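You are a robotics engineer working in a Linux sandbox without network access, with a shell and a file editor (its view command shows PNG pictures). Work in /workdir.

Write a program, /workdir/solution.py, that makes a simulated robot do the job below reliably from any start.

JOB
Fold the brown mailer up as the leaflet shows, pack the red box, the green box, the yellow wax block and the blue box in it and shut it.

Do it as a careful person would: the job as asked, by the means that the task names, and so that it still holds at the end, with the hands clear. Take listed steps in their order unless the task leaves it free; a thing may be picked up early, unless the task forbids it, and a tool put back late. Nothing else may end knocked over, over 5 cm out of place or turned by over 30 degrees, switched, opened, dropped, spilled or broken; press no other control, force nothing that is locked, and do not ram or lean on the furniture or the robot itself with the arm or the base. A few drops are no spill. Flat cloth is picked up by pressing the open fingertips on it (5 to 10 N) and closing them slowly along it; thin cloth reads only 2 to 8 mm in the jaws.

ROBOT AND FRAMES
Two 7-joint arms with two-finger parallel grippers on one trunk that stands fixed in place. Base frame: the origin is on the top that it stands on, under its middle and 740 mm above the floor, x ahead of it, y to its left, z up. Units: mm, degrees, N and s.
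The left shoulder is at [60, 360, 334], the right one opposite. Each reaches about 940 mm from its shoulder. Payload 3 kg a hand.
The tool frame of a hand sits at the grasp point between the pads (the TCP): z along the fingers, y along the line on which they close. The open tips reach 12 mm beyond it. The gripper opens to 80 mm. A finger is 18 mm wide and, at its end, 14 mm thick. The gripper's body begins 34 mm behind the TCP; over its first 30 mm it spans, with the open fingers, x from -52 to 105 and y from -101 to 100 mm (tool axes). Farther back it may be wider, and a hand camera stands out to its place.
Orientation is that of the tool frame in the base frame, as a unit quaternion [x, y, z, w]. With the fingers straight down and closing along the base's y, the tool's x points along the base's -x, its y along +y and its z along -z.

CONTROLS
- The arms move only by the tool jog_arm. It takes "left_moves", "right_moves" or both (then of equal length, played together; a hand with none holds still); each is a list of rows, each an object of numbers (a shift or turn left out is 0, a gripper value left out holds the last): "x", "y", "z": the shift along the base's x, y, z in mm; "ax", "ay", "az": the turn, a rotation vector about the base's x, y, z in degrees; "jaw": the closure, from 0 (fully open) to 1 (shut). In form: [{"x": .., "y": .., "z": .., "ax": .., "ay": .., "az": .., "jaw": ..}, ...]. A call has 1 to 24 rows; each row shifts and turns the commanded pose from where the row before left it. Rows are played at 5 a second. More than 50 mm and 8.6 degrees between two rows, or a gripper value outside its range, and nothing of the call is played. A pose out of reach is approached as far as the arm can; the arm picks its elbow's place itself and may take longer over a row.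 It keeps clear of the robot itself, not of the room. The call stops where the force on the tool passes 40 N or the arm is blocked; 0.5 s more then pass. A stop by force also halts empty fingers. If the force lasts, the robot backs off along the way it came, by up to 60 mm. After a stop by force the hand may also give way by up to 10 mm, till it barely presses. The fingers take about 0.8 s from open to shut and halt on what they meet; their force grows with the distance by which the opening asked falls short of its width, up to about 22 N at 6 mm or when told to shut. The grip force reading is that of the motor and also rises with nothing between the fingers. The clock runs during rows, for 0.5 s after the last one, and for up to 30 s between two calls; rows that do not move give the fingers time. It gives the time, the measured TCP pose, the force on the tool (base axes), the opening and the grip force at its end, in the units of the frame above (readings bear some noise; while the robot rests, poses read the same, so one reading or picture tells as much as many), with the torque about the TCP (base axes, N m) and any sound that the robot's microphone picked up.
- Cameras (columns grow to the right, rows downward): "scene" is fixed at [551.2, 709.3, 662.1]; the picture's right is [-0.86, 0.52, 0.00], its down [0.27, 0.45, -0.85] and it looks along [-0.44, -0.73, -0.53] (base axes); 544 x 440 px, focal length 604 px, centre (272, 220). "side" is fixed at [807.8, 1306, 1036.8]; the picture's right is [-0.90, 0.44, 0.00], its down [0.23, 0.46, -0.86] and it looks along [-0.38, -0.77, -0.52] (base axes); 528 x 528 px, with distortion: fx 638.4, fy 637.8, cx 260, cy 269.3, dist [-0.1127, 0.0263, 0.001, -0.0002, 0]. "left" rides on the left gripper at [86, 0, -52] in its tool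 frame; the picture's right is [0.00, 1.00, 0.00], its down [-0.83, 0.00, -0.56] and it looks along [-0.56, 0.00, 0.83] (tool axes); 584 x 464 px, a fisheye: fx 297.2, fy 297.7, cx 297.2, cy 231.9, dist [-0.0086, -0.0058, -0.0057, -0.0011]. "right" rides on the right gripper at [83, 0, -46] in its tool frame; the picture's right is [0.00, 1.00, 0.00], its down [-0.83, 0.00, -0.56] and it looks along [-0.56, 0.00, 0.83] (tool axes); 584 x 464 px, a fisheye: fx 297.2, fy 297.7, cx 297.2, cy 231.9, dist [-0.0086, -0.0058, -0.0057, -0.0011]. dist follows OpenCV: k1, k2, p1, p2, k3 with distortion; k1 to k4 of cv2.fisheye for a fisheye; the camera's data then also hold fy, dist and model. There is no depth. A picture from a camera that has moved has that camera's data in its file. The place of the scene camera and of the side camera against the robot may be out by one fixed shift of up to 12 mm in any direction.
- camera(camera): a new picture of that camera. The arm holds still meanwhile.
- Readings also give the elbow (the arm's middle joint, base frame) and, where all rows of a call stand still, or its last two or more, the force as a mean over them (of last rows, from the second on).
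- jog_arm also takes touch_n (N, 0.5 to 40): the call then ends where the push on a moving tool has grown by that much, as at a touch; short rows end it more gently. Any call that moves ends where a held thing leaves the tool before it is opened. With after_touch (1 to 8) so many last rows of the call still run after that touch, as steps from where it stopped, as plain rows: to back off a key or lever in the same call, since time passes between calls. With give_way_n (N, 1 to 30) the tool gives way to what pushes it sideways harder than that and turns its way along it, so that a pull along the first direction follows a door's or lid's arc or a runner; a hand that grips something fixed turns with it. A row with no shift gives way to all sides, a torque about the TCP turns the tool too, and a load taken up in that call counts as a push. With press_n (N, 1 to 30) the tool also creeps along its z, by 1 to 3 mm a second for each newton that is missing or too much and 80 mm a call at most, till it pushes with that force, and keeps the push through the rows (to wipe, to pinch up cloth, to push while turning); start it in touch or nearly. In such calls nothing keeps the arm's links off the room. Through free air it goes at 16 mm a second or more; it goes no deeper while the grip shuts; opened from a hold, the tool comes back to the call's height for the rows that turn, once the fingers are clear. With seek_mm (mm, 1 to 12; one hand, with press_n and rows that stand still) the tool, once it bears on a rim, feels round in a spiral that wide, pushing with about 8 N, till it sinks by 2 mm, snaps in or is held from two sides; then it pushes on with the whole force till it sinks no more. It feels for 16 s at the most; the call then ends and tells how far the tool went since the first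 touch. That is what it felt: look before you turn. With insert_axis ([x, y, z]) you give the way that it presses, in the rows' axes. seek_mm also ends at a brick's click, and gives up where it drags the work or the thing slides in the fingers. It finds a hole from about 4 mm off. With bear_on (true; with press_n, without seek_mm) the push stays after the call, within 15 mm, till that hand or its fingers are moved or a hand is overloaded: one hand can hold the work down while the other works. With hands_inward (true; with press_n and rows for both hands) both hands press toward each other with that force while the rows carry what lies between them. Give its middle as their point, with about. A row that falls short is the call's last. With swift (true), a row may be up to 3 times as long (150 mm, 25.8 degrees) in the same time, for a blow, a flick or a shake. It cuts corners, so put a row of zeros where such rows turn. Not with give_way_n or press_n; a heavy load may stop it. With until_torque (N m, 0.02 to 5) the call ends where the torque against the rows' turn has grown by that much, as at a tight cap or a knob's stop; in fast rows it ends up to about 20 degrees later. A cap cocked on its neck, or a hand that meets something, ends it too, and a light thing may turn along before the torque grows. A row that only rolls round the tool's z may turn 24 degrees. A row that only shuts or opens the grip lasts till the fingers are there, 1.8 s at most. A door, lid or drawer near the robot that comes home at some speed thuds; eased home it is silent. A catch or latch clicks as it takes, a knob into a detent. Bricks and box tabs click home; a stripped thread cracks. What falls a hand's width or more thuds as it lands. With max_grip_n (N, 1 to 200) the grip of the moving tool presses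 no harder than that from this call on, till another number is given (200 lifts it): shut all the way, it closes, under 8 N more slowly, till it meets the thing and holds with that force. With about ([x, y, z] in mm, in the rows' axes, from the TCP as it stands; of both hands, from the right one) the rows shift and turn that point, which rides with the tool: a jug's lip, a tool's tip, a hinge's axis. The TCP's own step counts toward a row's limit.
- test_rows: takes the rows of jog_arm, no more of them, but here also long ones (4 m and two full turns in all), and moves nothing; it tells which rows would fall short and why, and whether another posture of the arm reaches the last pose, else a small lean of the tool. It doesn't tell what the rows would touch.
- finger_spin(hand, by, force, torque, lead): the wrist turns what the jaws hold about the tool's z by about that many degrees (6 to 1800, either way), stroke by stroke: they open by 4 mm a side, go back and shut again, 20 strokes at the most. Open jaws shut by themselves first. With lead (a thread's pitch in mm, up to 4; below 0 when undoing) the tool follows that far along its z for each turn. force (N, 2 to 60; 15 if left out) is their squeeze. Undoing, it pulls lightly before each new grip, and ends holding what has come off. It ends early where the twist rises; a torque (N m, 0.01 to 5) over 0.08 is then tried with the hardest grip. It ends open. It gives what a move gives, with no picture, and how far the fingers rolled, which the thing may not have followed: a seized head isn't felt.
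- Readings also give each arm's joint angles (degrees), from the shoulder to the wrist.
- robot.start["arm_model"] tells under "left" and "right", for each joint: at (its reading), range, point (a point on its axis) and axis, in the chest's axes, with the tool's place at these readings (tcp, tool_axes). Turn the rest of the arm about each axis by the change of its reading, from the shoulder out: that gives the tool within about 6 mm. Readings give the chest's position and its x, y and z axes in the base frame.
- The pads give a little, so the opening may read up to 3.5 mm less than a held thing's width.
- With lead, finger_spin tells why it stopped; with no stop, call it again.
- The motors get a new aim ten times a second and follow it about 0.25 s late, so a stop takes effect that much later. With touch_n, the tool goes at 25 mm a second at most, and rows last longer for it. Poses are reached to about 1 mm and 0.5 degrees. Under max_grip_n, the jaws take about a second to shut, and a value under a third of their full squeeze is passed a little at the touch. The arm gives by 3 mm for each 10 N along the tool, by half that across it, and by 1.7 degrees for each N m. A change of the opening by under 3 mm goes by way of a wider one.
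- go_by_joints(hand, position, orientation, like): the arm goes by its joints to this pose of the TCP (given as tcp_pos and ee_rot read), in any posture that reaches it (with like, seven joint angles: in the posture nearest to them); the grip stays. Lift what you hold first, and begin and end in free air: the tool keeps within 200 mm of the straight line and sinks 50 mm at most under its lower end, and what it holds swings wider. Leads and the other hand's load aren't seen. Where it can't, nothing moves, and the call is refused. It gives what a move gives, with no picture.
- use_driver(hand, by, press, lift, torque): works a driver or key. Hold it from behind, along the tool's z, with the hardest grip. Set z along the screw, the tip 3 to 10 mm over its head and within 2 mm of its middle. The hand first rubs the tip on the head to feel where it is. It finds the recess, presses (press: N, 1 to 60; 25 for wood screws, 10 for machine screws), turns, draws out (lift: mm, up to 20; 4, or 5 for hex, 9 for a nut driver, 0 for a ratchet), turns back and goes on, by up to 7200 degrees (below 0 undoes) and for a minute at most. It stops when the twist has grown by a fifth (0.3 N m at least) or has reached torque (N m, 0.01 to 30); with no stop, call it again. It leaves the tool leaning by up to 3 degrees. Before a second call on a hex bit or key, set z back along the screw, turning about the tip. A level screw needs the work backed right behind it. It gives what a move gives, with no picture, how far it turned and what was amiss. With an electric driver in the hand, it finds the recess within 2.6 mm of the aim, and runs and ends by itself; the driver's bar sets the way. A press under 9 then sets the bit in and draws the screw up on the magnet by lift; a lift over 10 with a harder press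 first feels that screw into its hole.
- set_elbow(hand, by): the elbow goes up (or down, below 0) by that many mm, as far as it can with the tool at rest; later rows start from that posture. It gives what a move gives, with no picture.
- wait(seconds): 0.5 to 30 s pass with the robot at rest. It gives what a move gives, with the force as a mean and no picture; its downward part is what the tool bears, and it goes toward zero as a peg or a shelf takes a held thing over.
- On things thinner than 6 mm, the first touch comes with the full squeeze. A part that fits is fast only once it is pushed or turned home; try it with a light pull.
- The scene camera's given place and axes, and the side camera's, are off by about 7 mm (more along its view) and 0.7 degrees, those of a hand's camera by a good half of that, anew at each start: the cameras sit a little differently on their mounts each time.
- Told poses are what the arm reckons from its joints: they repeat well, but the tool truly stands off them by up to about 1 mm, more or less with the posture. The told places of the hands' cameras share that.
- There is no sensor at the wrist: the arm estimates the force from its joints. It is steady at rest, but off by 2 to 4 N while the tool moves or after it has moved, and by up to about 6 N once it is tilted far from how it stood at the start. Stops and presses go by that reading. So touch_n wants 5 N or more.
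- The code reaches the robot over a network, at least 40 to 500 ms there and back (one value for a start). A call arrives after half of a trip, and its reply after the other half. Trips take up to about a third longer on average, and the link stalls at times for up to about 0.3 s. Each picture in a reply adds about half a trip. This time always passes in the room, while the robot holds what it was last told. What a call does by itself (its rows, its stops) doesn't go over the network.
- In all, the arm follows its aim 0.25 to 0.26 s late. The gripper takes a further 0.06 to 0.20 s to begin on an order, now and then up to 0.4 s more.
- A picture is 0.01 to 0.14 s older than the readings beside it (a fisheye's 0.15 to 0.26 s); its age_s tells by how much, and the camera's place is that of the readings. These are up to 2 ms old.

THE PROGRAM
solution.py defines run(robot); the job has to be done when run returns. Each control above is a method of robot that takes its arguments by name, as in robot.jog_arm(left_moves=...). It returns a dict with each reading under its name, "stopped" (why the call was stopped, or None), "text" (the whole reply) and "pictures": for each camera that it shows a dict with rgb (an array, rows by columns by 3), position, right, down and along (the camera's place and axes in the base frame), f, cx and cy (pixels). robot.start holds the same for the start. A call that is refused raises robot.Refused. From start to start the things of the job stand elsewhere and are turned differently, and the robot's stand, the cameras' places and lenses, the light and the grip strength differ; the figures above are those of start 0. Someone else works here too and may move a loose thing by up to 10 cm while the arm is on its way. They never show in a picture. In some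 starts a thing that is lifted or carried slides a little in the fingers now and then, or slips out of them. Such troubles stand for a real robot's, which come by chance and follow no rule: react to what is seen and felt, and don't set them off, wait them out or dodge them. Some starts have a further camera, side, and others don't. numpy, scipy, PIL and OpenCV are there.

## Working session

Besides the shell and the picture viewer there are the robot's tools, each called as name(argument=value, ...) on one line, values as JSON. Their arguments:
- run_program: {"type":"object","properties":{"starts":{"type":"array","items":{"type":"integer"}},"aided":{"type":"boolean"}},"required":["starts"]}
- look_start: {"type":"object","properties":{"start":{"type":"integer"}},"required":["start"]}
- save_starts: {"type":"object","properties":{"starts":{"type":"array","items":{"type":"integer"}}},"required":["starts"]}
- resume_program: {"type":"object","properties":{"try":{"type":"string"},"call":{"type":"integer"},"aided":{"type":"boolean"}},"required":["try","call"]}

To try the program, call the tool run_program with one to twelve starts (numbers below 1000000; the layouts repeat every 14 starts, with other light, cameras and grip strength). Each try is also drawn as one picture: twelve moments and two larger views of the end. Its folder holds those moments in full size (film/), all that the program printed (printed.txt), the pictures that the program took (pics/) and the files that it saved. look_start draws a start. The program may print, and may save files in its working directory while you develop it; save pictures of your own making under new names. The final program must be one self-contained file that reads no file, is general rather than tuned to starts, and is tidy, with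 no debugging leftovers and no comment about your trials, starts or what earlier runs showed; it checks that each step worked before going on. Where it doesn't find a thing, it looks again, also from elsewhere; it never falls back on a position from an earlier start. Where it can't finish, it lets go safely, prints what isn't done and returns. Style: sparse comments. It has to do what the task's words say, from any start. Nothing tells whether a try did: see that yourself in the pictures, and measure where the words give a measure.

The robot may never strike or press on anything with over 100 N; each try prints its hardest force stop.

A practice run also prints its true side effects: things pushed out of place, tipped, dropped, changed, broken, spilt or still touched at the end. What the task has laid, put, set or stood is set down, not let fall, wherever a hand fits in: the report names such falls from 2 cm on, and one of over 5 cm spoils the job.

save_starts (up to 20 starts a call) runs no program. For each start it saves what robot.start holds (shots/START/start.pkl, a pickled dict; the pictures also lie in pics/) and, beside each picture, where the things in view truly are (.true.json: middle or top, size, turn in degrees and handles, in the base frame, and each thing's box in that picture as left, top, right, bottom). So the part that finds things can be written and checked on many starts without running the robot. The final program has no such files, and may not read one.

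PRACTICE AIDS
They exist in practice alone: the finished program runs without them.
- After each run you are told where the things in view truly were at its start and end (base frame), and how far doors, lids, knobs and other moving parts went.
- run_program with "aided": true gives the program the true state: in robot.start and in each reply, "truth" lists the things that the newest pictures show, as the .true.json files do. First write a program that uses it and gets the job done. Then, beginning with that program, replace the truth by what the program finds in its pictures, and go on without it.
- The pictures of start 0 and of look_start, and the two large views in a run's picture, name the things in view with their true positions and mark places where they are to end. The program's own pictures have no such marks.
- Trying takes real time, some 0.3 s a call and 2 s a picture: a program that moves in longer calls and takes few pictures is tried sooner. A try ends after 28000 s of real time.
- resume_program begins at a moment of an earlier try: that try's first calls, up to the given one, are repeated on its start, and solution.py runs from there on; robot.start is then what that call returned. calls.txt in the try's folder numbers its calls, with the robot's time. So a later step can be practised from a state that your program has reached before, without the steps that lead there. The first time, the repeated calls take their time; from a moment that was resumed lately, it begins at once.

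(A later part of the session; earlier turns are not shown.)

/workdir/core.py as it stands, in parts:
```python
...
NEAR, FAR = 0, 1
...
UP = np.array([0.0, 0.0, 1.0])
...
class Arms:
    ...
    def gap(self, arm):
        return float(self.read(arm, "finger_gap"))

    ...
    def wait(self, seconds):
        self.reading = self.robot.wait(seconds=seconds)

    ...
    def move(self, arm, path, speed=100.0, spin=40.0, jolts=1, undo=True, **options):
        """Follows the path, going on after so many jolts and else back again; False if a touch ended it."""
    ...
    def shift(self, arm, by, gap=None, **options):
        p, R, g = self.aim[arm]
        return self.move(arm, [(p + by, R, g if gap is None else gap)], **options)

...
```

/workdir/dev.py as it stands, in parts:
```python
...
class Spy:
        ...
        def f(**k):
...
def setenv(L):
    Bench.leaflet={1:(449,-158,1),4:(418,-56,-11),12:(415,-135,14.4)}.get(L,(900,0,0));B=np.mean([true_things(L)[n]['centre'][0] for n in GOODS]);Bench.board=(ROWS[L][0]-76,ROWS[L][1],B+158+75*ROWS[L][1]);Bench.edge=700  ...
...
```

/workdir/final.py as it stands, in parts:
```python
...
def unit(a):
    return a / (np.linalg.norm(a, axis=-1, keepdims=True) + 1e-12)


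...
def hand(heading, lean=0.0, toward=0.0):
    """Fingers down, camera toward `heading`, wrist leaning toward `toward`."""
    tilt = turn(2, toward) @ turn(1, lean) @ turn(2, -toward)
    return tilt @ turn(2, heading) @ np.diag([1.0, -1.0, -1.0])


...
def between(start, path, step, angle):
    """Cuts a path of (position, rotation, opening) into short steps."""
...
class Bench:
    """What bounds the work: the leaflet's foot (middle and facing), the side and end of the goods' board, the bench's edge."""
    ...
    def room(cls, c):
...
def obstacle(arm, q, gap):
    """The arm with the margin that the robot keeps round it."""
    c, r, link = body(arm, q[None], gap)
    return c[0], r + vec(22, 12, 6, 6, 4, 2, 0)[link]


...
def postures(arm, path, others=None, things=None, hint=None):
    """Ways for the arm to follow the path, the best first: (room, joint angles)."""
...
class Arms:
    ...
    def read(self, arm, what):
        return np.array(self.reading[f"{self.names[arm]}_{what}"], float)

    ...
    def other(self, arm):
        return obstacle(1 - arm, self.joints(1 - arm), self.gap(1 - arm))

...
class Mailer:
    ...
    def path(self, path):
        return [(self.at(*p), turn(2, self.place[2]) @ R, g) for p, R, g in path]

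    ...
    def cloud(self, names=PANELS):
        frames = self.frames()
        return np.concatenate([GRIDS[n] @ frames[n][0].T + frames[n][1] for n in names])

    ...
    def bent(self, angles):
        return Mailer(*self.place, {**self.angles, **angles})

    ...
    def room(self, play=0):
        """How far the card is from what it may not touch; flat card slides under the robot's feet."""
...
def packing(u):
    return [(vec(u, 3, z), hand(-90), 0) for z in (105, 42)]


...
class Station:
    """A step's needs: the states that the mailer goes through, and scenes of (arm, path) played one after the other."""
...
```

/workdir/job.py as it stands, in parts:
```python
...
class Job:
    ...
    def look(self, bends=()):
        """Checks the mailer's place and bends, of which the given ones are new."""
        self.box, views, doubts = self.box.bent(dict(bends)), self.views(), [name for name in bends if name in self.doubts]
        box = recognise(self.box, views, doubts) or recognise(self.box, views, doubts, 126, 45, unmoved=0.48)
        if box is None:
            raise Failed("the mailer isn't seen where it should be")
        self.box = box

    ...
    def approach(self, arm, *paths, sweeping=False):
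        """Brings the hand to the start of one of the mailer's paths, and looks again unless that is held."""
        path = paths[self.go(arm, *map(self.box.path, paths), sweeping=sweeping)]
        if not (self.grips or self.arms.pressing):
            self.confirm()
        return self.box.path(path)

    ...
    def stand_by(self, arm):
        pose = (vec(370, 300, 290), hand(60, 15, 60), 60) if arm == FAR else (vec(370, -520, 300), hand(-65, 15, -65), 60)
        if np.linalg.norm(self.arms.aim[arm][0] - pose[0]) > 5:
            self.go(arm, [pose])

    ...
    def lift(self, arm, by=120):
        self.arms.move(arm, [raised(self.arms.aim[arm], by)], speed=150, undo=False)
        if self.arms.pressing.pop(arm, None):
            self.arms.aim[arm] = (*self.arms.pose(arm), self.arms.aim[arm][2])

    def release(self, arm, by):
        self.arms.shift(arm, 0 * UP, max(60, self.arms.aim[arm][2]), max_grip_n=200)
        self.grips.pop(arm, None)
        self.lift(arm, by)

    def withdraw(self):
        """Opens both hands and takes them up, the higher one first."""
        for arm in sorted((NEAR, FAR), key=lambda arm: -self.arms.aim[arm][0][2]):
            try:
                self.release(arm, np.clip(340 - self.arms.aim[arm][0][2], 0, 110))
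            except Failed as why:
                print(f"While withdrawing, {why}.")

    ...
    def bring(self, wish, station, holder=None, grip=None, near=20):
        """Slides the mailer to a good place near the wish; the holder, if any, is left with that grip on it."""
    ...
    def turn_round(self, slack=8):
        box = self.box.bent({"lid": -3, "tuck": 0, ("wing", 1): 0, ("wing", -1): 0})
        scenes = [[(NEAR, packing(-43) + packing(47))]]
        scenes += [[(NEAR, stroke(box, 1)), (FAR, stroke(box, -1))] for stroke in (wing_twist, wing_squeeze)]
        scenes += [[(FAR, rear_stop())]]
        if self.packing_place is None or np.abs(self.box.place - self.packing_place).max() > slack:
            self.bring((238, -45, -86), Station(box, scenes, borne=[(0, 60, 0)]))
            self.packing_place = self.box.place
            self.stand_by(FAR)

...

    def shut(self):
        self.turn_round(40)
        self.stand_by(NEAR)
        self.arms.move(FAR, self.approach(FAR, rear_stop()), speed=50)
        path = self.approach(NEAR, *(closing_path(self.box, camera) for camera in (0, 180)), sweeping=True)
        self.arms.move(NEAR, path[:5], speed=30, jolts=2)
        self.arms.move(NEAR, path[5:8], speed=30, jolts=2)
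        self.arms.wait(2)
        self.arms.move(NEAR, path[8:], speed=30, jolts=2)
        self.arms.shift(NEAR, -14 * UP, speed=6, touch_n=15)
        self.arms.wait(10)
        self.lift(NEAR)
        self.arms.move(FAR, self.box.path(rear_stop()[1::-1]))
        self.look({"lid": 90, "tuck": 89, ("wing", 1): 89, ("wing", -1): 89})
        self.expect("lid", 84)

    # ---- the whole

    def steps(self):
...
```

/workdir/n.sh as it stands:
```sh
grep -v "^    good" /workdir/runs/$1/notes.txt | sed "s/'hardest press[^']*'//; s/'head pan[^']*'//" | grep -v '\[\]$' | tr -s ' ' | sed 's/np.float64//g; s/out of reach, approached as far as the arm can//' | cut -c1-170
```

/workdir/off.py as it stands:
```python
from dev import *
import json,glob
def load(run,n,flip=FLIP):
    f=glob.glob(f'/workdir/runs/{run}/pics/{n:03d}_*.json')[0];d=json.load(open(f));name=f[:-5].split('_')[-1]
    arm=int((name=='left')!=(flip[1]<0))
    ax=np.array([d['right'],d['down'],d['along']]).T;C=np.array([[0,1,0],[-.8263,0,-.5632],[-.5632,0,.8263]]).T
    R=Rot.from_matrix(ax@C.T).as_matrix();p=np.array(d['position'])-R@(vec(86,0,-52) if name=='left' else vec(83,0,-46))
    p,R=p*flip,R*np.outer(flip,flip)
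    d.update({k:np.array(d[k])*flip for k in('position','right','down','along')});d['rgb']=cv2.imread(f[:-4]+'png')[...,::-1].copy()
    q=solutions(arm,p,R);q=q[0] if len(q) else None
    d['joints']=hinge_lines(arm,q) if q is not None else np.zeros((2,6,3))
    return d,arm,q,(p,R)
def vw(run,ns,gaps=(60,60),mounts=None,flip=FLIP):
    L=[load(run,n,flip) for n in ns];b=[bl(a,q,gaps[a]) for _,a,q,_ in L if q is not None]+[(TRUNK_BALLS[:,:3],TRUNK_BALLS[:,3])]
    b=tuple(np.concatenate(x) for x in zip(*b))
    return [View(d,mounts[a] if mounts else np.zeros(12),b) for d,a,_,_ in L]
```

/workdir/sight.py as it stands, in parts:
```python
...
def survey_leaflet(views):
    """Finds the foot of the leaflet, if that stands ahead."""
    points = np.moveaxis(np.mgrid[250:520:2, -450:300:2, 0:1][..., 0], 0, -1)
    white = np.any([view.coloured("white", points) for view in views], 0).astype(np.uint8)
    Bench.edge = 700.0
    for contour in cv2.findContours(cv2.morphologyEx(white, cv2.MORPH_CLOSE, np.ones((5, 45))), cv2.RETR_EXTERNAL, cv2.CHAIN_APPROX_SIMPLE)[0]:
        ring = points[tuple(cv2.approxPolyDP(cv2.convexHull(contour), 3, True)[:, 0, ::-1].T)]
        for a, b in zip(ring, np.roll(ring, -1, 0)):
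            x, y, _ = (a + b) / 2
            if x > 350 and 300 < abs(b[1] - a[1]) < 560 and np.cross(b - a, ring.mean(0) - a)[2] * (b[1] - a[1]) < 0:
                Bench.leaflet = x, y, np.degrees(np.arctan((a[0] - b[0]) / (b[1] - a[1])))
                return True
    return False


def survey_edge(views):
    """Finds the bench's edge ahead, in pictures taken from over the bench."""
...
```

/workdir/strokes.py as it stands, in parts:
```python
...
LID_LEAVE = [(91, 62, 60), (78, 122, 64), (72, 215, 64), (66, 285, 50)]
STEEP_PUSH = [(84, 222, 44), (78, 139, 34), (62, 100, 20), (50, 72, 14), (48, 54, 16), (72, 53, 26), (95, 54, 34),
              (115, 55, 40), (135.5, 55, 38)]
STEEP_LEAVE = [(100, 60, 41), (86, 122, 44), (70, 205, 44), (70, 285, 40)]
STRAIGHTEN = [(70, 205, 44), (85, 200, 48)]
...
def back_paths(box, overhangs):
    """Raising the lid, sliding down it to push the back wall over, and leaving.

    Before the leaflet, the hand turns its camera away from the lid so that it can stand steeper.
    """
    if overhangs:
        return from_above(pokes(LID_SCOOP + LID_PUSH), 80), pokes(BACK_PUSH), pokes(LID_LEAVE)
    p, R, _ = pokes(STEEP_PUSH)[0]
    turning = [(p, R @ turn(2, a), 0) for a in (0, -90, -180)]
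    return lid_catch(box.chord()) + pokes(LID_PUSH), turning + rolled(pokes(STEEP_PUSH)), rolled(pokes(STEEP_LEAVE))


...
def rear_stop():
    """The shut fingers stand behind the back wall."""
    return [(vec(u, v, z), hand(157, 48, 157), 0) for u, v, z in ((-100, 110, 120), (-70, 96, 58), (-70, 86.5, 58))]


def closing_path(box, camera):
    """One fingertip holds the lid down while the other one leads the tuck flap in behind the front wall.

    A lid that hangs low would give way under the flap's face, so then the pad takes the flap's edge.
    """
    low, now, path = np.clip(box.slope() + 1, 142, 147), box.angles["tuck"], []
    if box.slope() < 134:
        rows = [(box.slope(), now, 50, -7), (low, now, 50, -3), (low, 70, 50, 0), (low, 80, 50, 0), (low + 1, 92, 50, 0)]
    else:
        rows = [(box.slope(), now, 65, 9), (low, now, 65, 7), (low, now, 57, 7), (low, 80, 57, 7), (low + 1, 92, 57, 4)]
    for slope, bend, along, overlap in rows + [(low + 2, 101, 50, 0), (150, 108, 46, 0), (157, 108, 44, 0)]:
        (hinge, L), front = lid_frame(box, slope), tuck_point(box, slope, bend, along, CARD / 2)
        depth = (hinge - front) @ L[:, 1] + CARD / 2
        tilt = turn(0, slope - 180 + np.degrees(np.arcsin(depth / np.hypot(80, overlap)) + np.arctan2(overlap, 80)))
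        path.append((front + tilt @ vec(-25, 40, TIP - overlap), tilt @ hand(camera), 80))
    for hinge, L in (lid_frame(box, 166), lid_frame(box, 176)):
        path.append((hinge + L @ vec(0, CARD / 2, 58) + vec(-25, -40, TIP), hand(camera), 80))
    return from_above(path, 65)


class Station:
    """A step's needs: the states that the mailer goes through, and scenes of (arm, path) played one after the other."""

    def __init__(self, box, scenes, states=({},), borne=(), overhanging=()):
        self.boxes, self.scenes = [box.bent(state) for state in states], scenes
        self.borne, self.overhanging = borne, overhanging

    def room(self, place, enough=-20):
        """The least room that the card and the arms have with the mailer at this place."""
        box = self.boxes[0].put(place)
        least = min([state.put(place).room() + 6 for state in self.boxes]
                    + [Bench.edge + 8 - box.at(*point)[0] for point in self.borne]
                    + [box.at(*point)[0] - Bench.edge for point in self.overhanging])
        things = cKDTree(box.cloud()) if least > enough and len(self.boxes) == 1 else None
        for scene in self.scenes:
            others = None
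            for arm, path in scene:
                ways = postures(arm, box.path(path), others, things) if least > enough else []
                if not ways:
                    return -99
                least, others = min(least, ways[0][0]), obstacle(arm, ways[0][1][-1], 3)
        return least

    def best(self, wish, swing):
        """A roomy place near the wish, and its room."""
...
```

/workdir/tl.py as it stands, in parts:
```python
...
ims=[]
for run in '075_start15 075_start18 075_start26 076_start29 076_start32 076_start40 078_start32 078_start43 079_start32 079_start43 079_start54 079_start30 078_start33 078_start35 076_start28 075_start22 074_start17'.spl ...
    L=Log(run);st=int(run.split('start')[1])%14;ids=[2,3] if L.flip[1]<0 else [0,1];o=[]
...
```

View /workdir/v/a.png

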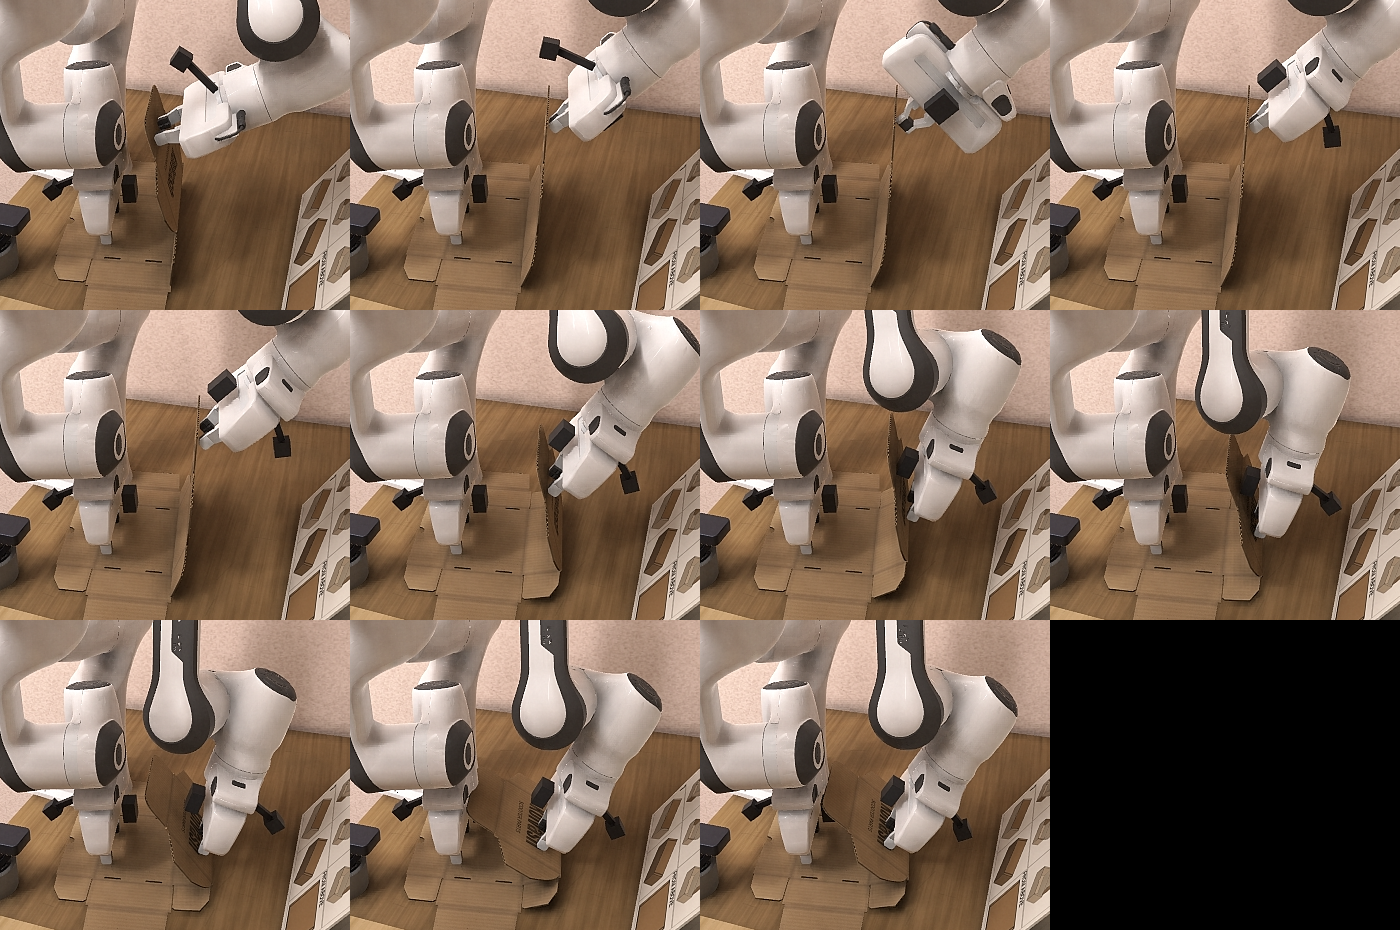

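```bash
cd /workdir && python3 - <<'E'
s=open('strokes.py').read()
old=s[s.index('STEEP_PUSH ='):s.index('STEEP_LEAVE =')]
new='''STEEP_PUSH = [(84, 222, 44), (93, 204, 55), (94, 168, 55), (78, 139, 34), (62, 100, 20), (50, 72, 14), (48, 54, 16),
              (72, 53, 26), (95, 54, 34), (115, 55, 40), (135.5, 55, 38)]
'''
s=s.replace(old,new)
s=s.replace('''    Before the leaflet, the hand turns its camera away from the lid so that it can stand steeper.
''','''    The hand leans well back where it slides over the tuck flap's crease, in which a steep fingertip would catch.
    Before the leaflet, it turns its camera away from the lid so that it can stand steeper lower down.
''')
open('strokes.py','w').write(s)
s=open('sight.py').read()
old=s[s.index('        ring = points[tuple(cv2.approxPolyDP'):s.index('    return False\n\n\ndef survey_edge')]
new='''        ring = points[tuple(cv2.convexHull(contour)[:, 0, ::-1].T)]
        feet = [(a, b) for a, b in itertools.permutations(ring, 2)
                if 300 < b[1] - a[1] < 560 and a[0] + b[0] > 700 and np.cross(unit(b - a), ring - a)[:, 2].max() < 6]
        if feet:
            a, b = max(feet, key=lambda foot: foot[1][1] - foot[0][1])
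            Bench.leaflet = *(a + b)[:2] / 2, np.degrees(np.arctan2(a[0] - b[0], b[1] - a[1]))
            return True
'''
open('sight.py','w').write(s.replace(old,new))
E
cat > t.py <<'E'
from off import *
for r in sorted(glob.glob('runs/08[567]_*')):
    r=r[5:];B=int(r[-3:])%14 in(1,4,12);fl=FLIP if B else np.ones(3)
    ns=[n for n in [int(f.split('/')[-1][:3]) for f in sorted(glob.glob(f'runs/{r}/pics/*.png'))] if n]
    for k in ([ns[2:4]] if B else [ns[:2]])+([(62,63)] if r[-3:]=='211' else []):
        Bench.leaflet=(900,0,0);print(r,survey_leaflet(vw(r,k,(80,80),flip=fl)),np.array(Bench.leaflet))
for r in ('079_start32','079_start43','079_start54','081_start46','075_start15','076_start29'):
    ns=[n for n in [int(f.split('/')[-1][:3]) for f in sorted(glob.glob(f'runs/{r}/pics/*t.png'))] if n]
    Bench.leaflet=(900,0,0);print(r,survey_leaflet(vw(r,ns[2:4],(80,80))),np.array(Bench.leaflet),[l for l in open(f'runs/{r}/notes.txt') if l.startswith('bench')][0].replace('np.float64','')[:50])
E
cat > t2.py <<'E'
from off import *
setenv(12);Bench.leaflet=(411,-125,14.8)
for n in (676,684,697,710,724):
    b=pickle.load(open(f'b{n}.pkl','rb'));T=cKDTree(b.cloud())
    w=postures(FAR,b.path(rear_stop()),None,T);print(n,b.place,[(round(r),q[-1].round()) for r,q in w[:3]])
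    for r,q in w[:2]:
        o=obstacle(FAR,q[-1],0)
        for cam in (0,180):
            P=b.path(closing_path(b,cam));print('   ',cam,[(round(r),q[0].round()) for r,q in postures(NEAR,P,o)[:2]],'alone',[round(r) for r,q in postures(NEAR,P)[:2]])
E
export OMP_NUM_THREADS=1; python3 t2.py > t2.txt 2>&1 & python3 t.py; wait; cat t2.txt
```

```text
085_start200 True [423.  -63.  -10.6]
085_start201 False [900   0   0]
085_start202 False [900   0   0]
085_start203 False [900   0   0]
086_start204 False [900   0   0]
086_start205 False [900   0   0]
086_start206 False [900   0   0]
086_start207 False [900   0   0]
087_start208 True [ 416.  -132.    15.3]
087_start209 False [900   0   0]
087_start210 False [900   0   0]
087_start211 True [ 452. -140.    0.]
087_start211 True [ 449.  -145.     0.9]
079_start32 True [428.  -70.  -10.4] bench ((431.0), (-56.0), (-11.363934135233633)) ((
079_start43 True [ 454.  -170.     1.6] bench ((454.0), (-170.0), (1.6365770416167182)) ((
079_start54 True [ 413.  -134.    14.8] bench ((415.0), (-138.0), (15.13136991165132)) ((1
081_start46 True [433.  -61.  -11.3] bench ((428.0), (-66.0), (-10.757967088390005)) ((
075_start15 True [ 456.  -162.     2.2] bench ((456.0), (-162.0), (2.2239612403854787)) ((
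076_start29 True [ 445.  -141.     0.9] bench ((445.0), (-142.0), (0.9240453527727062)) ((
676 [261.7 -86.3 -67.2] [(6, array([  44.,   17.,    3.,  149.,  126.,   38., -166.])), (6, array([  60.,   17.,  -12.,  150.,  126.,   41., -163.])), (6, array([  32.,   17.,   14.,  149.,  126.,   35., -168.]))]
    0 [(-47, array([-17.,  -2.,  63., 133.,  17.,  88., -74.]))] alone [-47]
    180 [(-43, array([-12.,  -2.,  59., 133.,  17.,  87., 107.]))] alone [-43]
    0 [(-47, array([-17.,  -2.,  63., 133.,  17.,  88., -74.]))] alone [-47]
    180 [(-43, array([-12.,  -2.,  59., 133.,  17.,  87., 107.]))] alone [-43]
684 [258.2 -88.3 -66.9] [(9, array([  45.,   17.,    3.,  150.,  127.,   38., -166.])), (9, array([  60.,   17.,  -12.,  150.,  127.,   41., -163.])), (9, array([  33.,   17.,   14.,  149.,  127.,   35., -168.]))]
    0 [(-15, array([117.,   5., -71., 130.,  19.,  90., -76.])), (-47, array([-18.,   3.,  65., 131.,  14.,  89., -71.]))] alone [16, -47]
    180 [(-43, array([-12.,   3.,  59., 131.,  14.,  89., 109.]))] alone [-43]
    0 [(-27, array([117.,   5., -71., 130.,  19.,  90., -76.])), (-47, array([-18.,   3.,  65., 131.,  14.,  89., -71.]))] alone [16, -47]
    180 [(-43, array([-12.,   3.,  59., 131.,  14.,  89., 109.]))] alone [-43]
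697 [241.4 -92.3 -57.8] [(1, array([  50.,   14.,    3.,  154.,  146.,   37., -172.])), (1, array([  66.,   14.,  -12.,  154.,  146.,   40., -168.])), (1, array([  38.,   15.,   14.,  153.,  147.,   36., -175.]))]
    0 [(-35, array([-14.,   2.,  65., 131.,  12.,  92., -75.]))] alone [-35]
    180 [(-25, array([ -9.,   2.,  60., 131.,  12.,  92., 105.]))] alone [-25]
    0 [(-35, array([-14.,   2.,  65., 131.,  12.,  92., -75.]))] alone [-35]
    180 [(-25, array([ -9.,   2.,  60., 131.,  12.,  92., 105.]))] alone [-25]
710 [239.6 -95.  -57.6] [(-1, array([  54.,   14.,   -0.,  154.,  147.,   38., -171.])), (-1, array([  67.,   14.,  -12.,  154.,  147.,   39., -168.])), (-1, array([  38.,   15.,   14.,  153.,  148.,   36., -175.]))]
    0 [(-41, array([-14.,   0.,  65., 132.,  12.,  90., -77.]))] alone [-41]
    180 [(-29, array([ -9.,   0.,  60., 132.,  12.,  90., 103.]))] alone [-29]
    0 [(-41, array([-14.,   0.,  65., 132.,  12.,  90., -77.]))] alone [-41]
    180 [(-29, array([ -9.,   0.,  60., 132.,  12.,  90., 103.]))] alone [-29]
724 [ 222.5 -102.8  -49.8] [(-17, array([  93.,   15.,  -29.,  157.,  163.,   40., -167.])), (-17, array([ 110.,   18.,  -43.,  157.,  162.,   41., -160.])), (-17, array([ 126.,   25.,  -56.,  158.,  161.,   44., -150.]))]
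    0 [(-10, array([-10.,  -3.,  64., 134.,  12.,  93., -82.]))] alone [-10]
    180 [] alone []
    0 [(-10, array([-10.,  -3.,  64., 134.,  12.,  93., -82.]))] alone [-10]
    180 [] alone []
```

resume_program(try="087_start211", call=173, aided=true)

```text
start 211: the program ran to its end; ended at 467 s after 33 calls; force stops 0; side effects: mailer is still touched; mailer back is still touched; mailer flap is still touched; picture: runs/089_start211/film.png
truly, at the start (base frame, mm): brown mailer middle [134.0, 179.0, 2.0], turned -81.0 degrees; red box middle [200.0, -151.0, 22.0], turned -92.0 degrees; brown mailer inside top [138.0, 179.0, 3.0], turned -81.0 degrees; green box middle [268.0, -153.0, 22.0], turned -92.0 degrees; yellow wax block middle [68.0, -147.0, 21.0], turned -92.0 degrees; blue box middle [133.0, -149.0, 21.0], turned -92.0 degrees; mailer leaflet middle [548.0, 160.0, 133.0], turned -91.0 degrees; teal t-shirt middle [476.0, -338.0, 35.0], its own corners (two of the hem, then the upper outer ends) [[481.0, -257.0, 2.0], [499.0, -333.0, 1.0], [378.0, -354.0, 1.0], [549.0, -277.0, 3.0]], the middle of its top edge [424.0, -430.0, 2.0], 17% lying open; brown mailer tuck flap middle [411.0, 222.0, 2.0], turned to -0.0 degrees (shut 90.0, open 0.0); brown mailer lid middle [322.0, 208.0, 2.0], turned to 0.0 degrees (shut 90.0, open 0.0); brown mailer left lid wing middle [305.0, 322.0, 2.0], turned to 0.0 degrees (shut 90.0, open 0.0); brown mailer right lid wing middle [341.0, 94.0, 2.0], turned to 0.0 degrees (shut 90.0, open 0.0); yellow cloth middle [388.0, -562.0, 13.0], its own corners [[438.0, -614.0, 5.0], [482.0, -509.0, 1.0], [312.0, -470.0, 1.0], [296.0, -666.0, 1.0]], 40% lying open
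truly, at the end (base frame, mm): brown mailer middle [202.0, 177.0, 2.0], turned -80.0 degrees; red box middle [200.0, -151.0, 22.0], turned -92.0 degrees; brown mailer inside top [206.0, 177.0, 3.0], turned -80.0 degrees; green box middle [268.0, -153.0, 22.0], turned -92.0 degrees; yellow wax block middle [68.0, -147.0, 21.0], turned -92.0 degrees; blue box middle [133.0, -149.0, 21.0], turned -92.0 degrees; brown mailer back wall middle [244.0, 184.0, 24.0], turned to 133.6 degrees (shut 90.0, open 0.0); brown mailer front wall middle [109.0, 160.0, 2.0], turned to 1.3 degrees (shut 90.0, open 0.0); brown mailer lid middle [204.0, 177.0, 107.0], turned to -26.6 degrees (shut 90.0, open 0.0); brown mailer right back ear middle [268.0, 58.0, 24.0], turned to -0.2 degrees (shut 90.0, open 0.0); brown mailer right lid wing middle [225.0, 63.0, 108.0], turned to 0.0 degrees (shut 90.0, open 0.0); brown mailer right outer wall middle [227.0, 44.0, 2.0], turned to 0.2 degrees (shut 90.0, open 0.0); brown mailer right front ear middle [133.0, 33.0, 2.0], turned to 0.0 degrees (shut 90.0, open 0.0); brown mailer left front ear middle [86.0, 286.0, 2.0], turned to 0.0 degrees (shut 90.0, open 0.0); brown mailer left outer wall middle [178.0, 310.0, 2.0], turned to 0.1 degrees (shut 90.0, open 0.0); brown mailer left back ear middle [221.0, 311.0, 23.0], turned to -0.1 degrees (shut 90.0, open 0.0)
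truly, parts that move: brown mailer tuck flap turns from 90 (shut) to 0 (open) degrees: -0 at the start, -7.6 to 1.3 on the way, -7.6 at the end; brown mailer lid turns from 90 (shut) to 0 (open) degrees: 0 at the start, -26.6 to 46 on the way, -26.6 at the end; brown mailer left lid wing turns from 90 (shut) to 0 (open) degrees: 0 at the start, 0 to 0 on the way, 0 at the end; brown mailer right lid wing turns from 90 (shut) to 0 (open) degrees: 0 at the start, 0 to 0 on the way, 0 at the end; brown mailer front wall turns from 90 (shut) to 0 (open) degrees: 0.1 at the start, 0.1 to 1.9 on the way, 1.3 at the end; brown mailer right front ear turns from 90 (shut) to 0 (open) degrees: 0 at the start, 0 to 0 on the way, 0 at the end; brown mailer right outer wall turns from 90 (shut) to 0 (open) degrees: 0 at the start, 0 to 0.3 on the way, 0.2 at the end; brown mailer back wall turns from 90 (shut) to 0 (open) degrees: 31.6 at the start, 31.6 to 133.6 on the way, 133.6 at the end
1 up [203.0, 176.0] -80.0 1 [87, 20, 1] tcp [-25.6  37.5 205.9] F [-0.6 -0.4  3.9] [-2.6  4.6 16.8]
2 0 [203.0, 176.0] -80.0 0 [72, 17, 1] tcp [-24.9 101.8 222.9] F [-0.9 -1.4  0.7] [-2.2  3.9 18.7]
3 1 [203.0, 176.0] -80.0 0 [73, 17, 1] tcp [-25.5 101.7 223.5] F [-1.4  0.1  1.3] [-2.2  3.5 18.7]
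4 2 [203.0, 176.0] -80.0 0 [72, 17, 1] tcp [-24.7 102.  223.3] F [ 0.1 -1.2  1.5] [-1.8  3.2 18.3]
5 3 [203.0, 176.0] -80.0 0 [72, 17, 1] tcp [-24.8 102.3 223.6] F [ 0.1 -0.9  1.4] [-1.6  2.7 18.3]
6 4 [203.0, 176.0] -80.0 0 [80, 19, 1] tcp [-25.4  68.9 203.4] F [-0.6 -0.6  2.3] [-1.4  2.  18.1]
7 5 [203.0, 177.0] -80.0 0 [83, 19, 1] tcp [-25.   67.4 167. ] F [-1.8 -0.3  3.2] [-1.5  1.6 18.3]
8 6 [203.0, 177.0] -80.0 0 [72, 16, 1] tcp [-25.6 107.  141.3] F [-2.4 -0.2  2. ] [-1.8  1.6 17.9]
9 7 [203.0, 177.0] -80.0 0 [71, 17, 1] tcp [-25.3 122.8  96.4] F [-0.1 -1.3  1.7] [-2.1  1.3 17.6]
10 8 [203.0, 177.0] -80.0 0 [68, 27, -8] tcp [-25.6 123.5  65.6] F [ 4.7 -0.8  3.6] [-1.8  1.5 17.7]
11 9 [203.0, 177.0] -80.0 0 [62, 46, -8] tcp [-25.8 115.1  51.7] F [ 7.2 -2.4  8. ] [-2.   1.6 18.6]
12 10 [203.0, 177.0] -80.0 0 [76, 28, -8] tcp [-25.   93.6  57.2] F [ 0.9 -0.7  0.6] [-1.3  1.4 18.2]
13 11 [203.0, 177.0] -80.0 1 [96, 21, -8] tcp [-25.6  74.   58.5] F [ 2.6 -0.8  1. ] [-1.4  1.4 18.3]
14 12 [203.0, 177.0] -80.0 2 [115, -4, -8] tcp [-25.1  58.5  53.9] F [ 6.9 -2.5  1.6] [-0.9  2.5 19.5]
15 13 [202.0, 177.0] -80.0 0 [134, -27, -8] tcp [-25.7  44.3  44.1] F [10.  -3.3  3.3] [-1.5  2.  18.5]
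```

```bash
cd /workdir && cat > t2.py <<'E'
from off import *
import sys
L=int(sys.argv[1]);setenv(L)
if L==12: Bench.leaflet=(411,-125,14.8)
b0=pickle.load(open('b684.pkl','rb')).bent({'back':86})
box = b0.bent({"lid": -3, "tuck": 0, ("wing", 1): 0, ("wing", -1): 0})
half=b0.bent({'lid':27,'tuck':60})
def rm(b,sc,place): return Station(b,[sc]).room(place,-60)
for yaw in map(int,sys.argv[2:]):
  for x in (215,230,245,260):
    for y in (-90,-70,-50,-30,-10):
        p=vec(x,y,yaw);o=[box.put(p).room()+6]
        for sc in ([(FAR, rear_stop())],[(NEAR, packing(-43) + packing(47))],*[[(NEAR, s(box, 1)), (FAR, s(box, -1))] for s in (wing_twist, wing_squeeze)]):
            if min(o)>-12: o.append(rm(box,sc,p))
        if min(o)>-12:
            o+=[Station(half,[[(FAR,rear_stop()),(NEAR,closing_path(half,c))]],[{},{}]).room(p,-60) for c in (0,180)]
            o+=[max(Station(half,[[(NEAR,s(bb,c))]],[{},{}]).room(p,-60) for c in (0,180)) for s,bb in ((tuck_twist,box),(tuck_push,box.bent({'tuck':28})),(lid_push,box))]
        print(p,np.round(o).astype(int),flush=True)
E
export OMP_NUM_THREADS=1; python3 t2.py 12 -86 -80 > t2.txt 2>&1 & python3 t2.py 12 -74 -68; wait; cat t2.txt
```

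```text
[215. -90. -74.] [ 61  10 -99]
[215. -70. -74.] [ 42  10   2  12 -99]
[215. -50. -74.] [ 22  10  17  15 -99]
[215. -30. -74.] [  2   2   2   2 -99]
[215. -10. -74.] [ -4  -4  -4 -99]
[230. -90. -74.] [ 58  10 -99]
[230. -70. -74.] [ 39  10  10  17 -99]
[230. -50. -74.] [ 19  10  19  19 -99]
[230. -30. -74.] [  3   3   3   3 -99]
[230. -10. -74.] [ -4  -4  -4  -4 -99]
[245. -90. -74.] [ 56  10   5  12  16 -20 -33  30   0  30]
[245. -70. -74.] [ 37   7  24  25 -99]
[245. -50. -74.] [ 19   3  19  19 -99]
[245. -30. -74.] [  4  -2   4   4 -99]
[245. -10. -74.] [ -4  -4  -4  -4 -99]
[260. -90. -74.] [ 55  -1  13  18  23 -40 -41  30   8  30]
[260. -70. -74.] [ 35  -5  29  30   8  -5 -53  30  25  30]
[260. -50. -74.] [ 21  -9  21  21 -99]
[260. -30. -74.] [  8 -13]
[260. -10. -74.] [ -4  -4  -4  -4 -99]
[215. -90. -68.] [ 60   3 -99]
[215. -70. -68.] [ 41   3   6  12 -99]
[215. -50. -68.] [ 21   3  21   4 -99]
[215. -30. -68.] [  1   1   1 -99]
[215. -10. -68.] [ -4  -4  -4 -99]
[230. -90. -68.] [ 58   6   0   8 -99]
[230. -70. -68.] [ 39   6  14  19 -99]
[230. -50. -68.] [ 19   6  19  14 -99]
[230. -30. -68.] [ -1  -1  -1  -4 -99]
[230. -10. -68.] [ -4  -4  -4 -99]
[245. -90. -68.] [ 56  10  10  13 -99]
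[245. -70. -68.] [ 36  10  28  23 -99]
[245. -50. -68.] [ 16  10  16  15 -99]
[245. -30. -68.] [  1   1   1   1 -99]
[245. -10. -68.] [ -4  -4  -4  -4 -99]
[260. -90. -68.] [ 54   7  18  21  30 -38 -41  30   3  30]
[260. -70. -68.] [ 34   3  30  28 -99]
[260. -50. -68.] [ 18  -1  18  18 -99]
[260. -30. -68.] [  6  -3   6   6 -99]
[260. -10. -68.] [ -4  -4  -4  -4 -99]
[215. -90. -86.] [ 66  10 -99]
[215. -70. -86.] [ 48  10 -99]
[215. -50. -86.] [ 28   9  11 -99]
[215. -30. -86.] [  9   5   9   9   4   5 -99   9   9   9]
[215. -10. -86.] [ -4  -4  -4  -4 -99]
[230. -90. -86.] [ 64   3 -99]
[230. -70. -86.] [ 45   1   3   2  30 -38 -36  30  30  30]
[230. -50. -86.] [ 27  -3  22  14  27  -3 -99  27  27  27]
[230. -30. -86.] [ 11  -7  11  11  11  -7 -99  11  11  11]
[230. -10. -86.] [ -4  -4  -4  -4  -4  -4 -99  -4  -4  -4]
[245. -90. -86.] [ 63  -8 -99]
[245. -70. -86.] [ 43 -11  12  10  30 -11 -99  30  30  30]
[245. -50. -86.] [ 27 -15]
[245. -30. -86.] [ 11 -15]
[245. -10. -86.] [ -4 -16]
[260. -90. -86.] [ 56 -20]
[260. -70. -86.] [ 44 -22]
[260. -50. -86.] [ 28 -26]
[260. -30. -86.] [ 12 -24]
[260. -10. -86.] [ -4 -28]
[215. -90. -80.] [ 63  10 -99]
[215. -70. -80.] [ 44  10 -99]
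[215. -50. -80.] [ 24  10  13  13 -99]
[215. -30. -80.] [  4   4   4   4 -99]
[215. -10. -80.] [ -4  -4  -4  -4 -99]
[230. -90. -80.] [ 60  10 -99]
[230. -70. -80.] [ 42   9   7  15   6 -40 -40  30  18  30]
[230. -50. -80.] [ 22   5  22  19   0   5 -99  22  22  22]
[230. -30. -80.] [  7   4   7   7 -99]
[230. -10. -80.] [ -4  -4  -4  -4 -99]
[245. -90. -80.] [ 58   2   1  14  30 -17 -34  30   5  30]
[245. -70. -80.] [ 39  -2  18  21  20  -2 -99  30  24  30]
[245. -50. -80.] [ 23  -6  23  23   9  -6 -99  23  23  23]
[245. -30. -80.] [  8  -8   8   8   3  -8 -99   8   8   8]
[245. -10. -80.] [ -4 -12  -4  -4  -4 -12 -99  -4  -4  -4]
[260. -90. -80.] [ 57 -10  10  17  30 -35 -40  30  12  30]
[260. -70. -80.] [ 39 -14]
[260. -50. -80.] [ 25 -15]
[260. -30. -80.] [ 10 -19]
[260. -10. -80.] [ -4 -22]
```

```bash
cd /workdir && cat > t2.py <<'E'
from off import *
import sys
setenv(12);Bench.leaflet=(411,-125,14.8)
b0=pickle.load(open('b684.pkl','rb')).bent({'back':86});half=b0.bent({'lid':27,'tuck':60})
def stop(du,h,l,z): return [(vec(u+du, v, zz), hand(h, l, h), 0) for u, v, zz in ((-100, 110, 120), (-70, 96, z), (-70, 86.5, z))]
C=np.concatenate([half.put((0,0,0)).bent({'lid':a,'back':k}).cloud() for a,k in((20,84),(45,87),(70,87),(90,90))]);T=cKDTree(C)
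HB=BALLS[BALL_LINK==6]
for du in map(int,sys.argv[1:]):
  for h,l,z in ((157,48,58),(162,48,58),(167,48,58),(157,42,58),(162,53,58),(167,53,58)):
    P=stop(du,h,l,z);p,R,_=P[-1]
    cl=min((T.query(p+HB[:,1:4]@R.T)[0]-HB[:,4]).min() for p,R,_ in between(P[0],P[1:],10,10))
    fin=min((p+R@vec(x,y,12))[1] for x in(-9,9) for y in(-14,14)),min((p+R@vec(x,y,-22))[1] for x in(-9,9) for y in(-26,26))
    print(du,h,l,z,'clear',round(cl,1),np.array(fin),[round(Station(half,[[(FAR,P),(NEAR,closing_path(half,0))]],[{},{}]).room(vec(*q),-60)) for q in((230,-50,-86),(238,-45,-86))],flush=True)
E
export OMP_NUM_THREADS=1; python3 t2.py -10 > t2.txt 2>&1 & python3 t2.py 0; wait; cat t2.txt
```

```text
0 157 48 58 clear 8.0 [67.8 66.6] [-3, -10]
0 162 48 58 clear 5.3 [68.6 65. ] [0, -7]
0 167 48 58 clear 2.6 [69.5 63.5] [3, -4]
0 157 42 58 clear 4.3 [67.9 65.7] [-20, -21]
0 162 53 58 clear 8.0 [68.5 65.5] [-6, -10]
0 167 53 58 clear 5.6 [69.5 63.9] [-2, -7]
-10 157 48 58 clear 16.9 [67.8 66.6] [-4, -12]
-10 162 48 58 clear 14.6 [68.6 65. ] [-2, -7]
-10 167 48 58 clear 12.3 [69.5 63.5] [2, -5]
-10 157 42 58 clear 13.1 [67.9 65.7] [-11, -11]
-10 162 53 58 clear 17.2 [68.5 65.5] [-3, -9]
-10 167 53 58 clear 15.3 [69.5 63.9] [-1, -8]
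```

```bash
cd /workdir && python3 - <<'E'
def sub(f,*pairs):
    s=open(f).read()
    for a,b in pairs:
        assert s.count(a)==1,a
        s=s.replace(a,b)
    open(f,'w').write(s)
sub('strokes.py',
('def closing_path(box, camera):','def closing_path(box, camera=0, u=-25):'),
('vec(-25, 40, TIP - overlap)','vec(u, 40, TIP - overlap)'),('vec(-25, -40, TIP)','vec(u, -40, TIP)'),
('''and scenes of (arm, path) played one after the other."""''','''and scenes of (arm, path) played one after the other.

    Sweeps are scenes in which the card is pushed out of the arms' way.
    """'''),
('''borne=(), overhanging=()):
        self.boxes, self.scenes = [box.bent(state) for state in states], scenes
''','''borne=(), overhanging=(), sweeps=()):
        self.boxes, self.scenes, self.sweeps = [box.bent(state) for state in states], scenes, sweeps
'''),
('''        for scene in self.scenes:
''','''        for scene, card in [(scene, things) for scene in self.scenes] + [(scene, None) for scene in self.sweeps]:
'''),
('postures(arm, box.path(path), others, things) if','postures(arm, box.path(path), others, card) if'))
sub('job.py',
('''        scenes += [[(FAR, rear_stop())]]
        if self.packing_place is None or np.abs(self.box.place - self.packing_place).max() > slack:
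            self.bring((238, -45, -86), Station(box, scenes, borne=[(0, 60, 0)]))
''','''        shutting = [(FAR, rear_stop()), (NEAR, closing_path(box.bent({"lid": 27, "tuck": 60})))]
        station = Station(box, scenes, borne=[(0, 60, 0)], sweeps=[shutting])
        cramped = self.box.angles["lid"] < 12 and station.room(self.box.place) < -5
        if cramped or self.packing_place is None or np.abs(self.box.place - self.packing_place).max() > slack:
            self.bring((238, -45, -86), station)
'''),
('''*(closing_path(self.box, camera) for camera in (0, 180)), sweeping''','''*(closing_path(self.box, camera, u) for u in (-25, -45, -5) for camera in (0, 180)), sweeping'''),
('''        """Opens both hands and takes them up, the higher one first."""''','''        """Lets go and takes both hands up, the higher one first."""'''),
('''            try:
                self.release(arm, np.clip(340 - self.arms.aim[arm][0][2], 0, 110))
''','''            try:
                if self.arms.gap(arm) < 0.3 and arm not in self.grips:
                    self.lift(arm, np.clip(340 - self.arms.aim[arm][0][2], 0, 70))
                self.release(arm, np.clip(340 - self.arms.aim[arm][0][2], 0, 110))
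'''))
E
cat > t2.py <<'E'
from off import *
import sys
b0=pickle.load(open('b684.pkl','rb')).bent({'back':86});half=b0.bent({'lid':27,'tuck':60})
box = b0.bent({"lid": -3, "tuck": 0, ("wing", 1): 0, ("wing", -1): 0})
scenes = [[(NEAR, packing(-43) + packing(47))]]+[[(NEAR, stroke(box, 1)), (FAR, stroke(box, -1))] for stroke in (wing_twist, wing_squeeze)]
sh=[(FAR, rear_stop()), (NEAR, closing_path(half))]
S=Station(box, scenes, borne=[(0, 60, 0)], sweeps=[sh])
if sys.argv[1]=='a':
    setenv(0)
    for q in ((232,-45,-86),(230,-70,-80),(245,-90,-80),(258,-88,-67),(222,-50,-84),(215,-45,-86),(210,-30,-86)):
        print(q,[round(Station(half,[],sweeps=[[sh[0],(NEAR,closing_path(half,c,u))]]).room(vec(*q),-60)) for u in(-25,-45,-5) for c in(0,180)])
    E=[(0,None),(5,None),(6,None),(1,None),(4,None),(4,(430,-60,-11))]
else: E=[(12,l) for l in((411,-125,14.8),(415,-138,15.1),(408,-135,14),(420,-135,14.5))]
for L,l in E:
    setenv(L)
    if l: Bench.leaflet=l
    t=time.time();g,r=S.best(vec(238,-45,-86),30);t=time.time()-t
    print(L,l,round(S.room(vec(238,-45,-86)),1),g,round(r,1),round(t),[round(S.room(g+d)) for d in((3,0,0),(-3,0,0),(-8,0,0),(0,3,0),(0,-3,0),(0,0,1.5),(0,0,-1.5))],flush=True)
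E
export OMP_NUM_THREADS=1; python3 t2.py b > t2.txt 2>&1 & python3 t2.py a; wait; cat t2.txt
```

```text
(232, -45, -86) [6, -99, -11, -99, 24, -99]
(230, -70, -80) [-40, -40, -10, -99, -16, -33]
(245, -90, -80) [-17, -34, -39, -99, 5, -30]
(258, -88, -67) [-39, -41, -7, -48, -4, -22]
(222, -50, -84) [7, -99, -10, -99, -37, -35]
(215, -45, -86) [7, -99, -10, -99, -35, -35]
(210, -30, -86) [8, -99, -9, -99, 22, -99]
0 None 5.7 [223. -22. -86.] 7.5 24 [7, 7, 1, 8, 7, 1, 7]
5 None 5.7 [223. -22. -86.] 7.5 26 [7, 7, 1, 8, 7, 1, 7]
6 None 5.7 [223. -22. -86.] 7.5 27 [7, 7, 1, 8, 7, 1, 7]
1 None 5.7 [234. -41. -86.] 6.1 38 [6, 4, 3, 6, 6, 3, 6]
4 None 5.7 [223. -22. -86.] 7.5 69 [7, 7, 1, 8, 7, 1, 7]
4 (430, -60, -11) 5.7 [223. -22. -86.] 7.5 73 [7, 7, 1, 8, 7, 1, 7]
12 (411, -125, 14.8) -10.2 [264. -90. -62.] 11.2 46 [11, -21, -14, 11, -20, 12, 10]
12 (415, -138, 15.1) -10.7 [264. -90. -62.] 11.2 44 [10, -21, -14, 11, -20, 12, 10]
12 (408, -135, 14) -12.2 [264. -90. -62.] 9.6 49 [7, -21, -14, 9, -20, 7, 8]
12 (420, -135, 14.5) -4.3 [264. -90. -62.] 11.2 44 [11, -21, -14, 11, -20, 12, 11]
```

```bash
cd /workdir && python3 - <<'E'
def sub(f,*pairs):
    s=open(f).read()
    for a,b in pairs:
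        assert s.count(a)==1,a
        s=s.replace(a,b)
    open(f,'w').write(s)
sub('strokes.py',
('def closing_path(box, camera=0, u=-25):','def closing_path(box, camera, u):'),
('''and scenes of (arm, path) played one after the other.

    Sweeps are scenes in which the card is pushed out of the arms' way.
    """''','''and scenes of (arm, path) played one after the other."""'''),
('''borne=(), overhanging=(), sweeps=()):
        self.boxes, self.scenes, self.sweeps = [box.bent(state) for state in states], scenes, sweeps
        self.borne, self.overhanging = borne, overhanging
''','''borne=(), overhanging=(), off_shoulder=0):
        self.boxes, self.scenes = [box.bent(state) for state in states], scenes
        self.borne, self.overhanging, self.off_shoulder = borne, overhanging, off_shoulder
'''),
('''        for scene, card in [(scene, things) for scene in self.scenes] + [(scene, None) for scene in self.sweeps]:
''','''        for scene in self.scenes:
'''),
('postures(arm, box.path(path), others, card) if','postures(arm, box.path(path), others, things) if'),
('''                    + [box.at(*point)[0] - Bench.edge for point in self.overhanging])''','''                    + [box.at(*point)[0] - Bench.edge for point in self.overhanging]
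                    + [np.linalg.norm((place - SHOULDER)[:2]) - self.off_shoulder])'''))
sub('job.py',
('''        shutting = [(FAR, rear_stop()), (NEAR, closing_path(box.bent({"lid": 27, "tuck": 60})))]
        station = Station(box, scenes, borne=[(0, 60, 0)], sweeps=[shutting])
''','''        station = Station(box, scenes + [[(FAR, rear_stop())]], borne=[(0, 60, 0)], off_shoulder=349)
'''))
E
cat > t2.py <<'E'
from off import *
import sys
b0=pickle.load(open('b684.pkl','rb')).bent({'back':86});half=b0.bent({'lid':27,'tuck':60})
box = b0.bent({"lid": -3, "tuck": 0, ("wing", 1): 0, ("wing", -1): 0})
scenes = [[(NEAR, packing(-43) + packing(47))]]+[[(NEAR, stroke(box, 1)), (FAR, stroke(box, -1))] for stroke in (wing_twist, wing_squeeze)]
S=Station(box, scenes+[[(FAR, rear_stop())]], borne=[(0, 60, 0)], off_shoulder=349)
E=[(12,l) for l in((411,-125,14.8),(415,-138,15.1),(408,-135,14))] if sys.argv[1]=='a' else [(0,None),(1,None),(4,None),(4,(430,-60,-11)),(12,(420,-135,14.5))]
for L,l in E:
    setenv(L)
    if l: Bench.leaflet=l
    t=time.time();g,r=S.best(vec(238,-45,-86),30);t=time.time()-t
    DD=((0,0,0),(3,0,0),(-3,0,0),(-8,0,0),(0,3,0),(0,-3,0),(0,0,1.5),(0,0,-1.5))
    print(L,l,round(S.room(vec(238,-45,-86)),1),g,round(r,1),round(t),[round(S.room(g+d)) for d in DD],
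      [round(max(Station(half,[[(FAR,rear_stop()),(NEAR,closing_path(half,0,u))]],[{},{}]).room(g+d,-60) for u in(-25,))) for d in DD],flush=True)
E
export OMP_NUM_THREADS=1; python3 t2.py b > t2.txt 2>&1 & python3 t2.py a; wait; cat t2.txt
```

```text
12 (411, -125, 14.8) -10.2 [215. -37. -86.] 6.2 25 [6, 4, 4, 2, 6, 7, 2, 4] [6, 4, 8, 8, 6, 7, 8, 4]
12 (415, -138, 15.1) -10.7 [215. -38. -86.] 5.8 25 [6, 3, 5, 2, 5, 6, 2, 4] [6, 3, 7, 8, 5, 6, 8, 4]
12 (408, -135, 14) -12.2 [215. -42. -86.] 4.8 31 [5, 3, 3, 1, 5, 2, 3, 4] [5, 3, 7, 8, 5, 6, 7, 4]
0 None 9.8 [238. -45. -86.] 9.8 4 [10, 10, 10, 9, 10, 10, 10, 10] [6, 6, 6, 6, 6, 6, 6, 5]
1 None 9.8 [238. -45. -86.] 9.8 6 [10, 10, 8, 3, 10, 10, 6, 10] [6, 6, 6, 3, 6, 6, 6, 5]
4 None 9.8 [238. -45. -86.] 9.8 11 [10, 10, 10, 9, 10, 10, 10, 10] [6, 6, 6, 6, 6, 6, 6, 5]
4 (430, -60, -11) 9.8 [238. -45. -86.] 9.8 11 [10, 10, 10, 9, 10, 10, 10, 10] [6, 6, 6, 6, 6, 6, 6, 5]
12 (420, -135, 14.5) -4.3 [219. -37. -86.] 9.0 22 [9, 7, 8, 3, 8, 8, 3, 7] [7, 7, 7, 8, 7, 7, 8, 7]
```

```bash
cd /workdir && python3 - <<'E'
def sub(f,*pairs):
    s=open(f).read()
    for a,b in pairs:
        assert s.count(a)==1,a
        s=s.replace(a,b)
    open(f,'w').write(s)
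s=open('job.py').read()
old=s[s.index('    def shut(self):'):s.index('        self.look({"lid": 90')]
sub('job.py',
('''        """Lets go and takes both hands up, the higher one first."""''','''        """Opens both hands and takes them up, the higher one first."""'''),
('''                if self.arms.gap(arm) < 0.3 and arm not in self.grips:
                    self.lift(arm, np.clip(340 - self.arms.aim[arm][0][2], 0, 70))
''',''),
(old,'''    def shut(self):
        self.turn_round(40)
        self.stand_by(NEAR)
        stop = self.approach(FAR, rear_stop())
        self.arms.move(FAR, stop, speed=50)
        try:
            paths = [closing_path(self.box, camera, u) for u in (-25, -5, -45) for camera in (0, 180)]
            path = self.approach(NEAR, *paths, sweeping=True)
            self.arms.move(NEAR, path[:5], speed=30, jolts=2)
            self.arms.move(NEAR, path[5:8], speed=30, jolts=2)
            self.arms.wait(2)
            self.arms.move(NEAR, path[8:], speed=30, jolts=2)
            self.arms.shift(NEAR, -14 * UP, speed=6, touch_n=15)
            self.arms.wait(10)
            self.lift(NEAR)
        finally:
            self.arms.move(FAR, stop[1::-1])
'''))
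E
grep -n "turn_round\|squeeze\|shut" runs/079_start54/notes.txt | cut -c1-120 | head; grep -n "def approach" -A14 core.py | head -0
```

```text
146:#512 t1016 unpinch/steer/bring/turn_round [216. -45. -86.]  
203:#697 t1325 approach/squeeze_wings [218. -46. -85.]  
204:#703 t1335 approach/squeeze_wings [218. -46. -85.]  
208:#712 t1355 check_wings/squeeze_wings [215. -48. -85.]  wing+=82 wing-=80
216:== shutting the lid 731
217:#739 t1411 approach/shut [215. -48. -85.]  
218:#746 t1422 approach/shut [215. -48. -85.]  
225:#761 t1456 shut [209. -48. -84.]  
```

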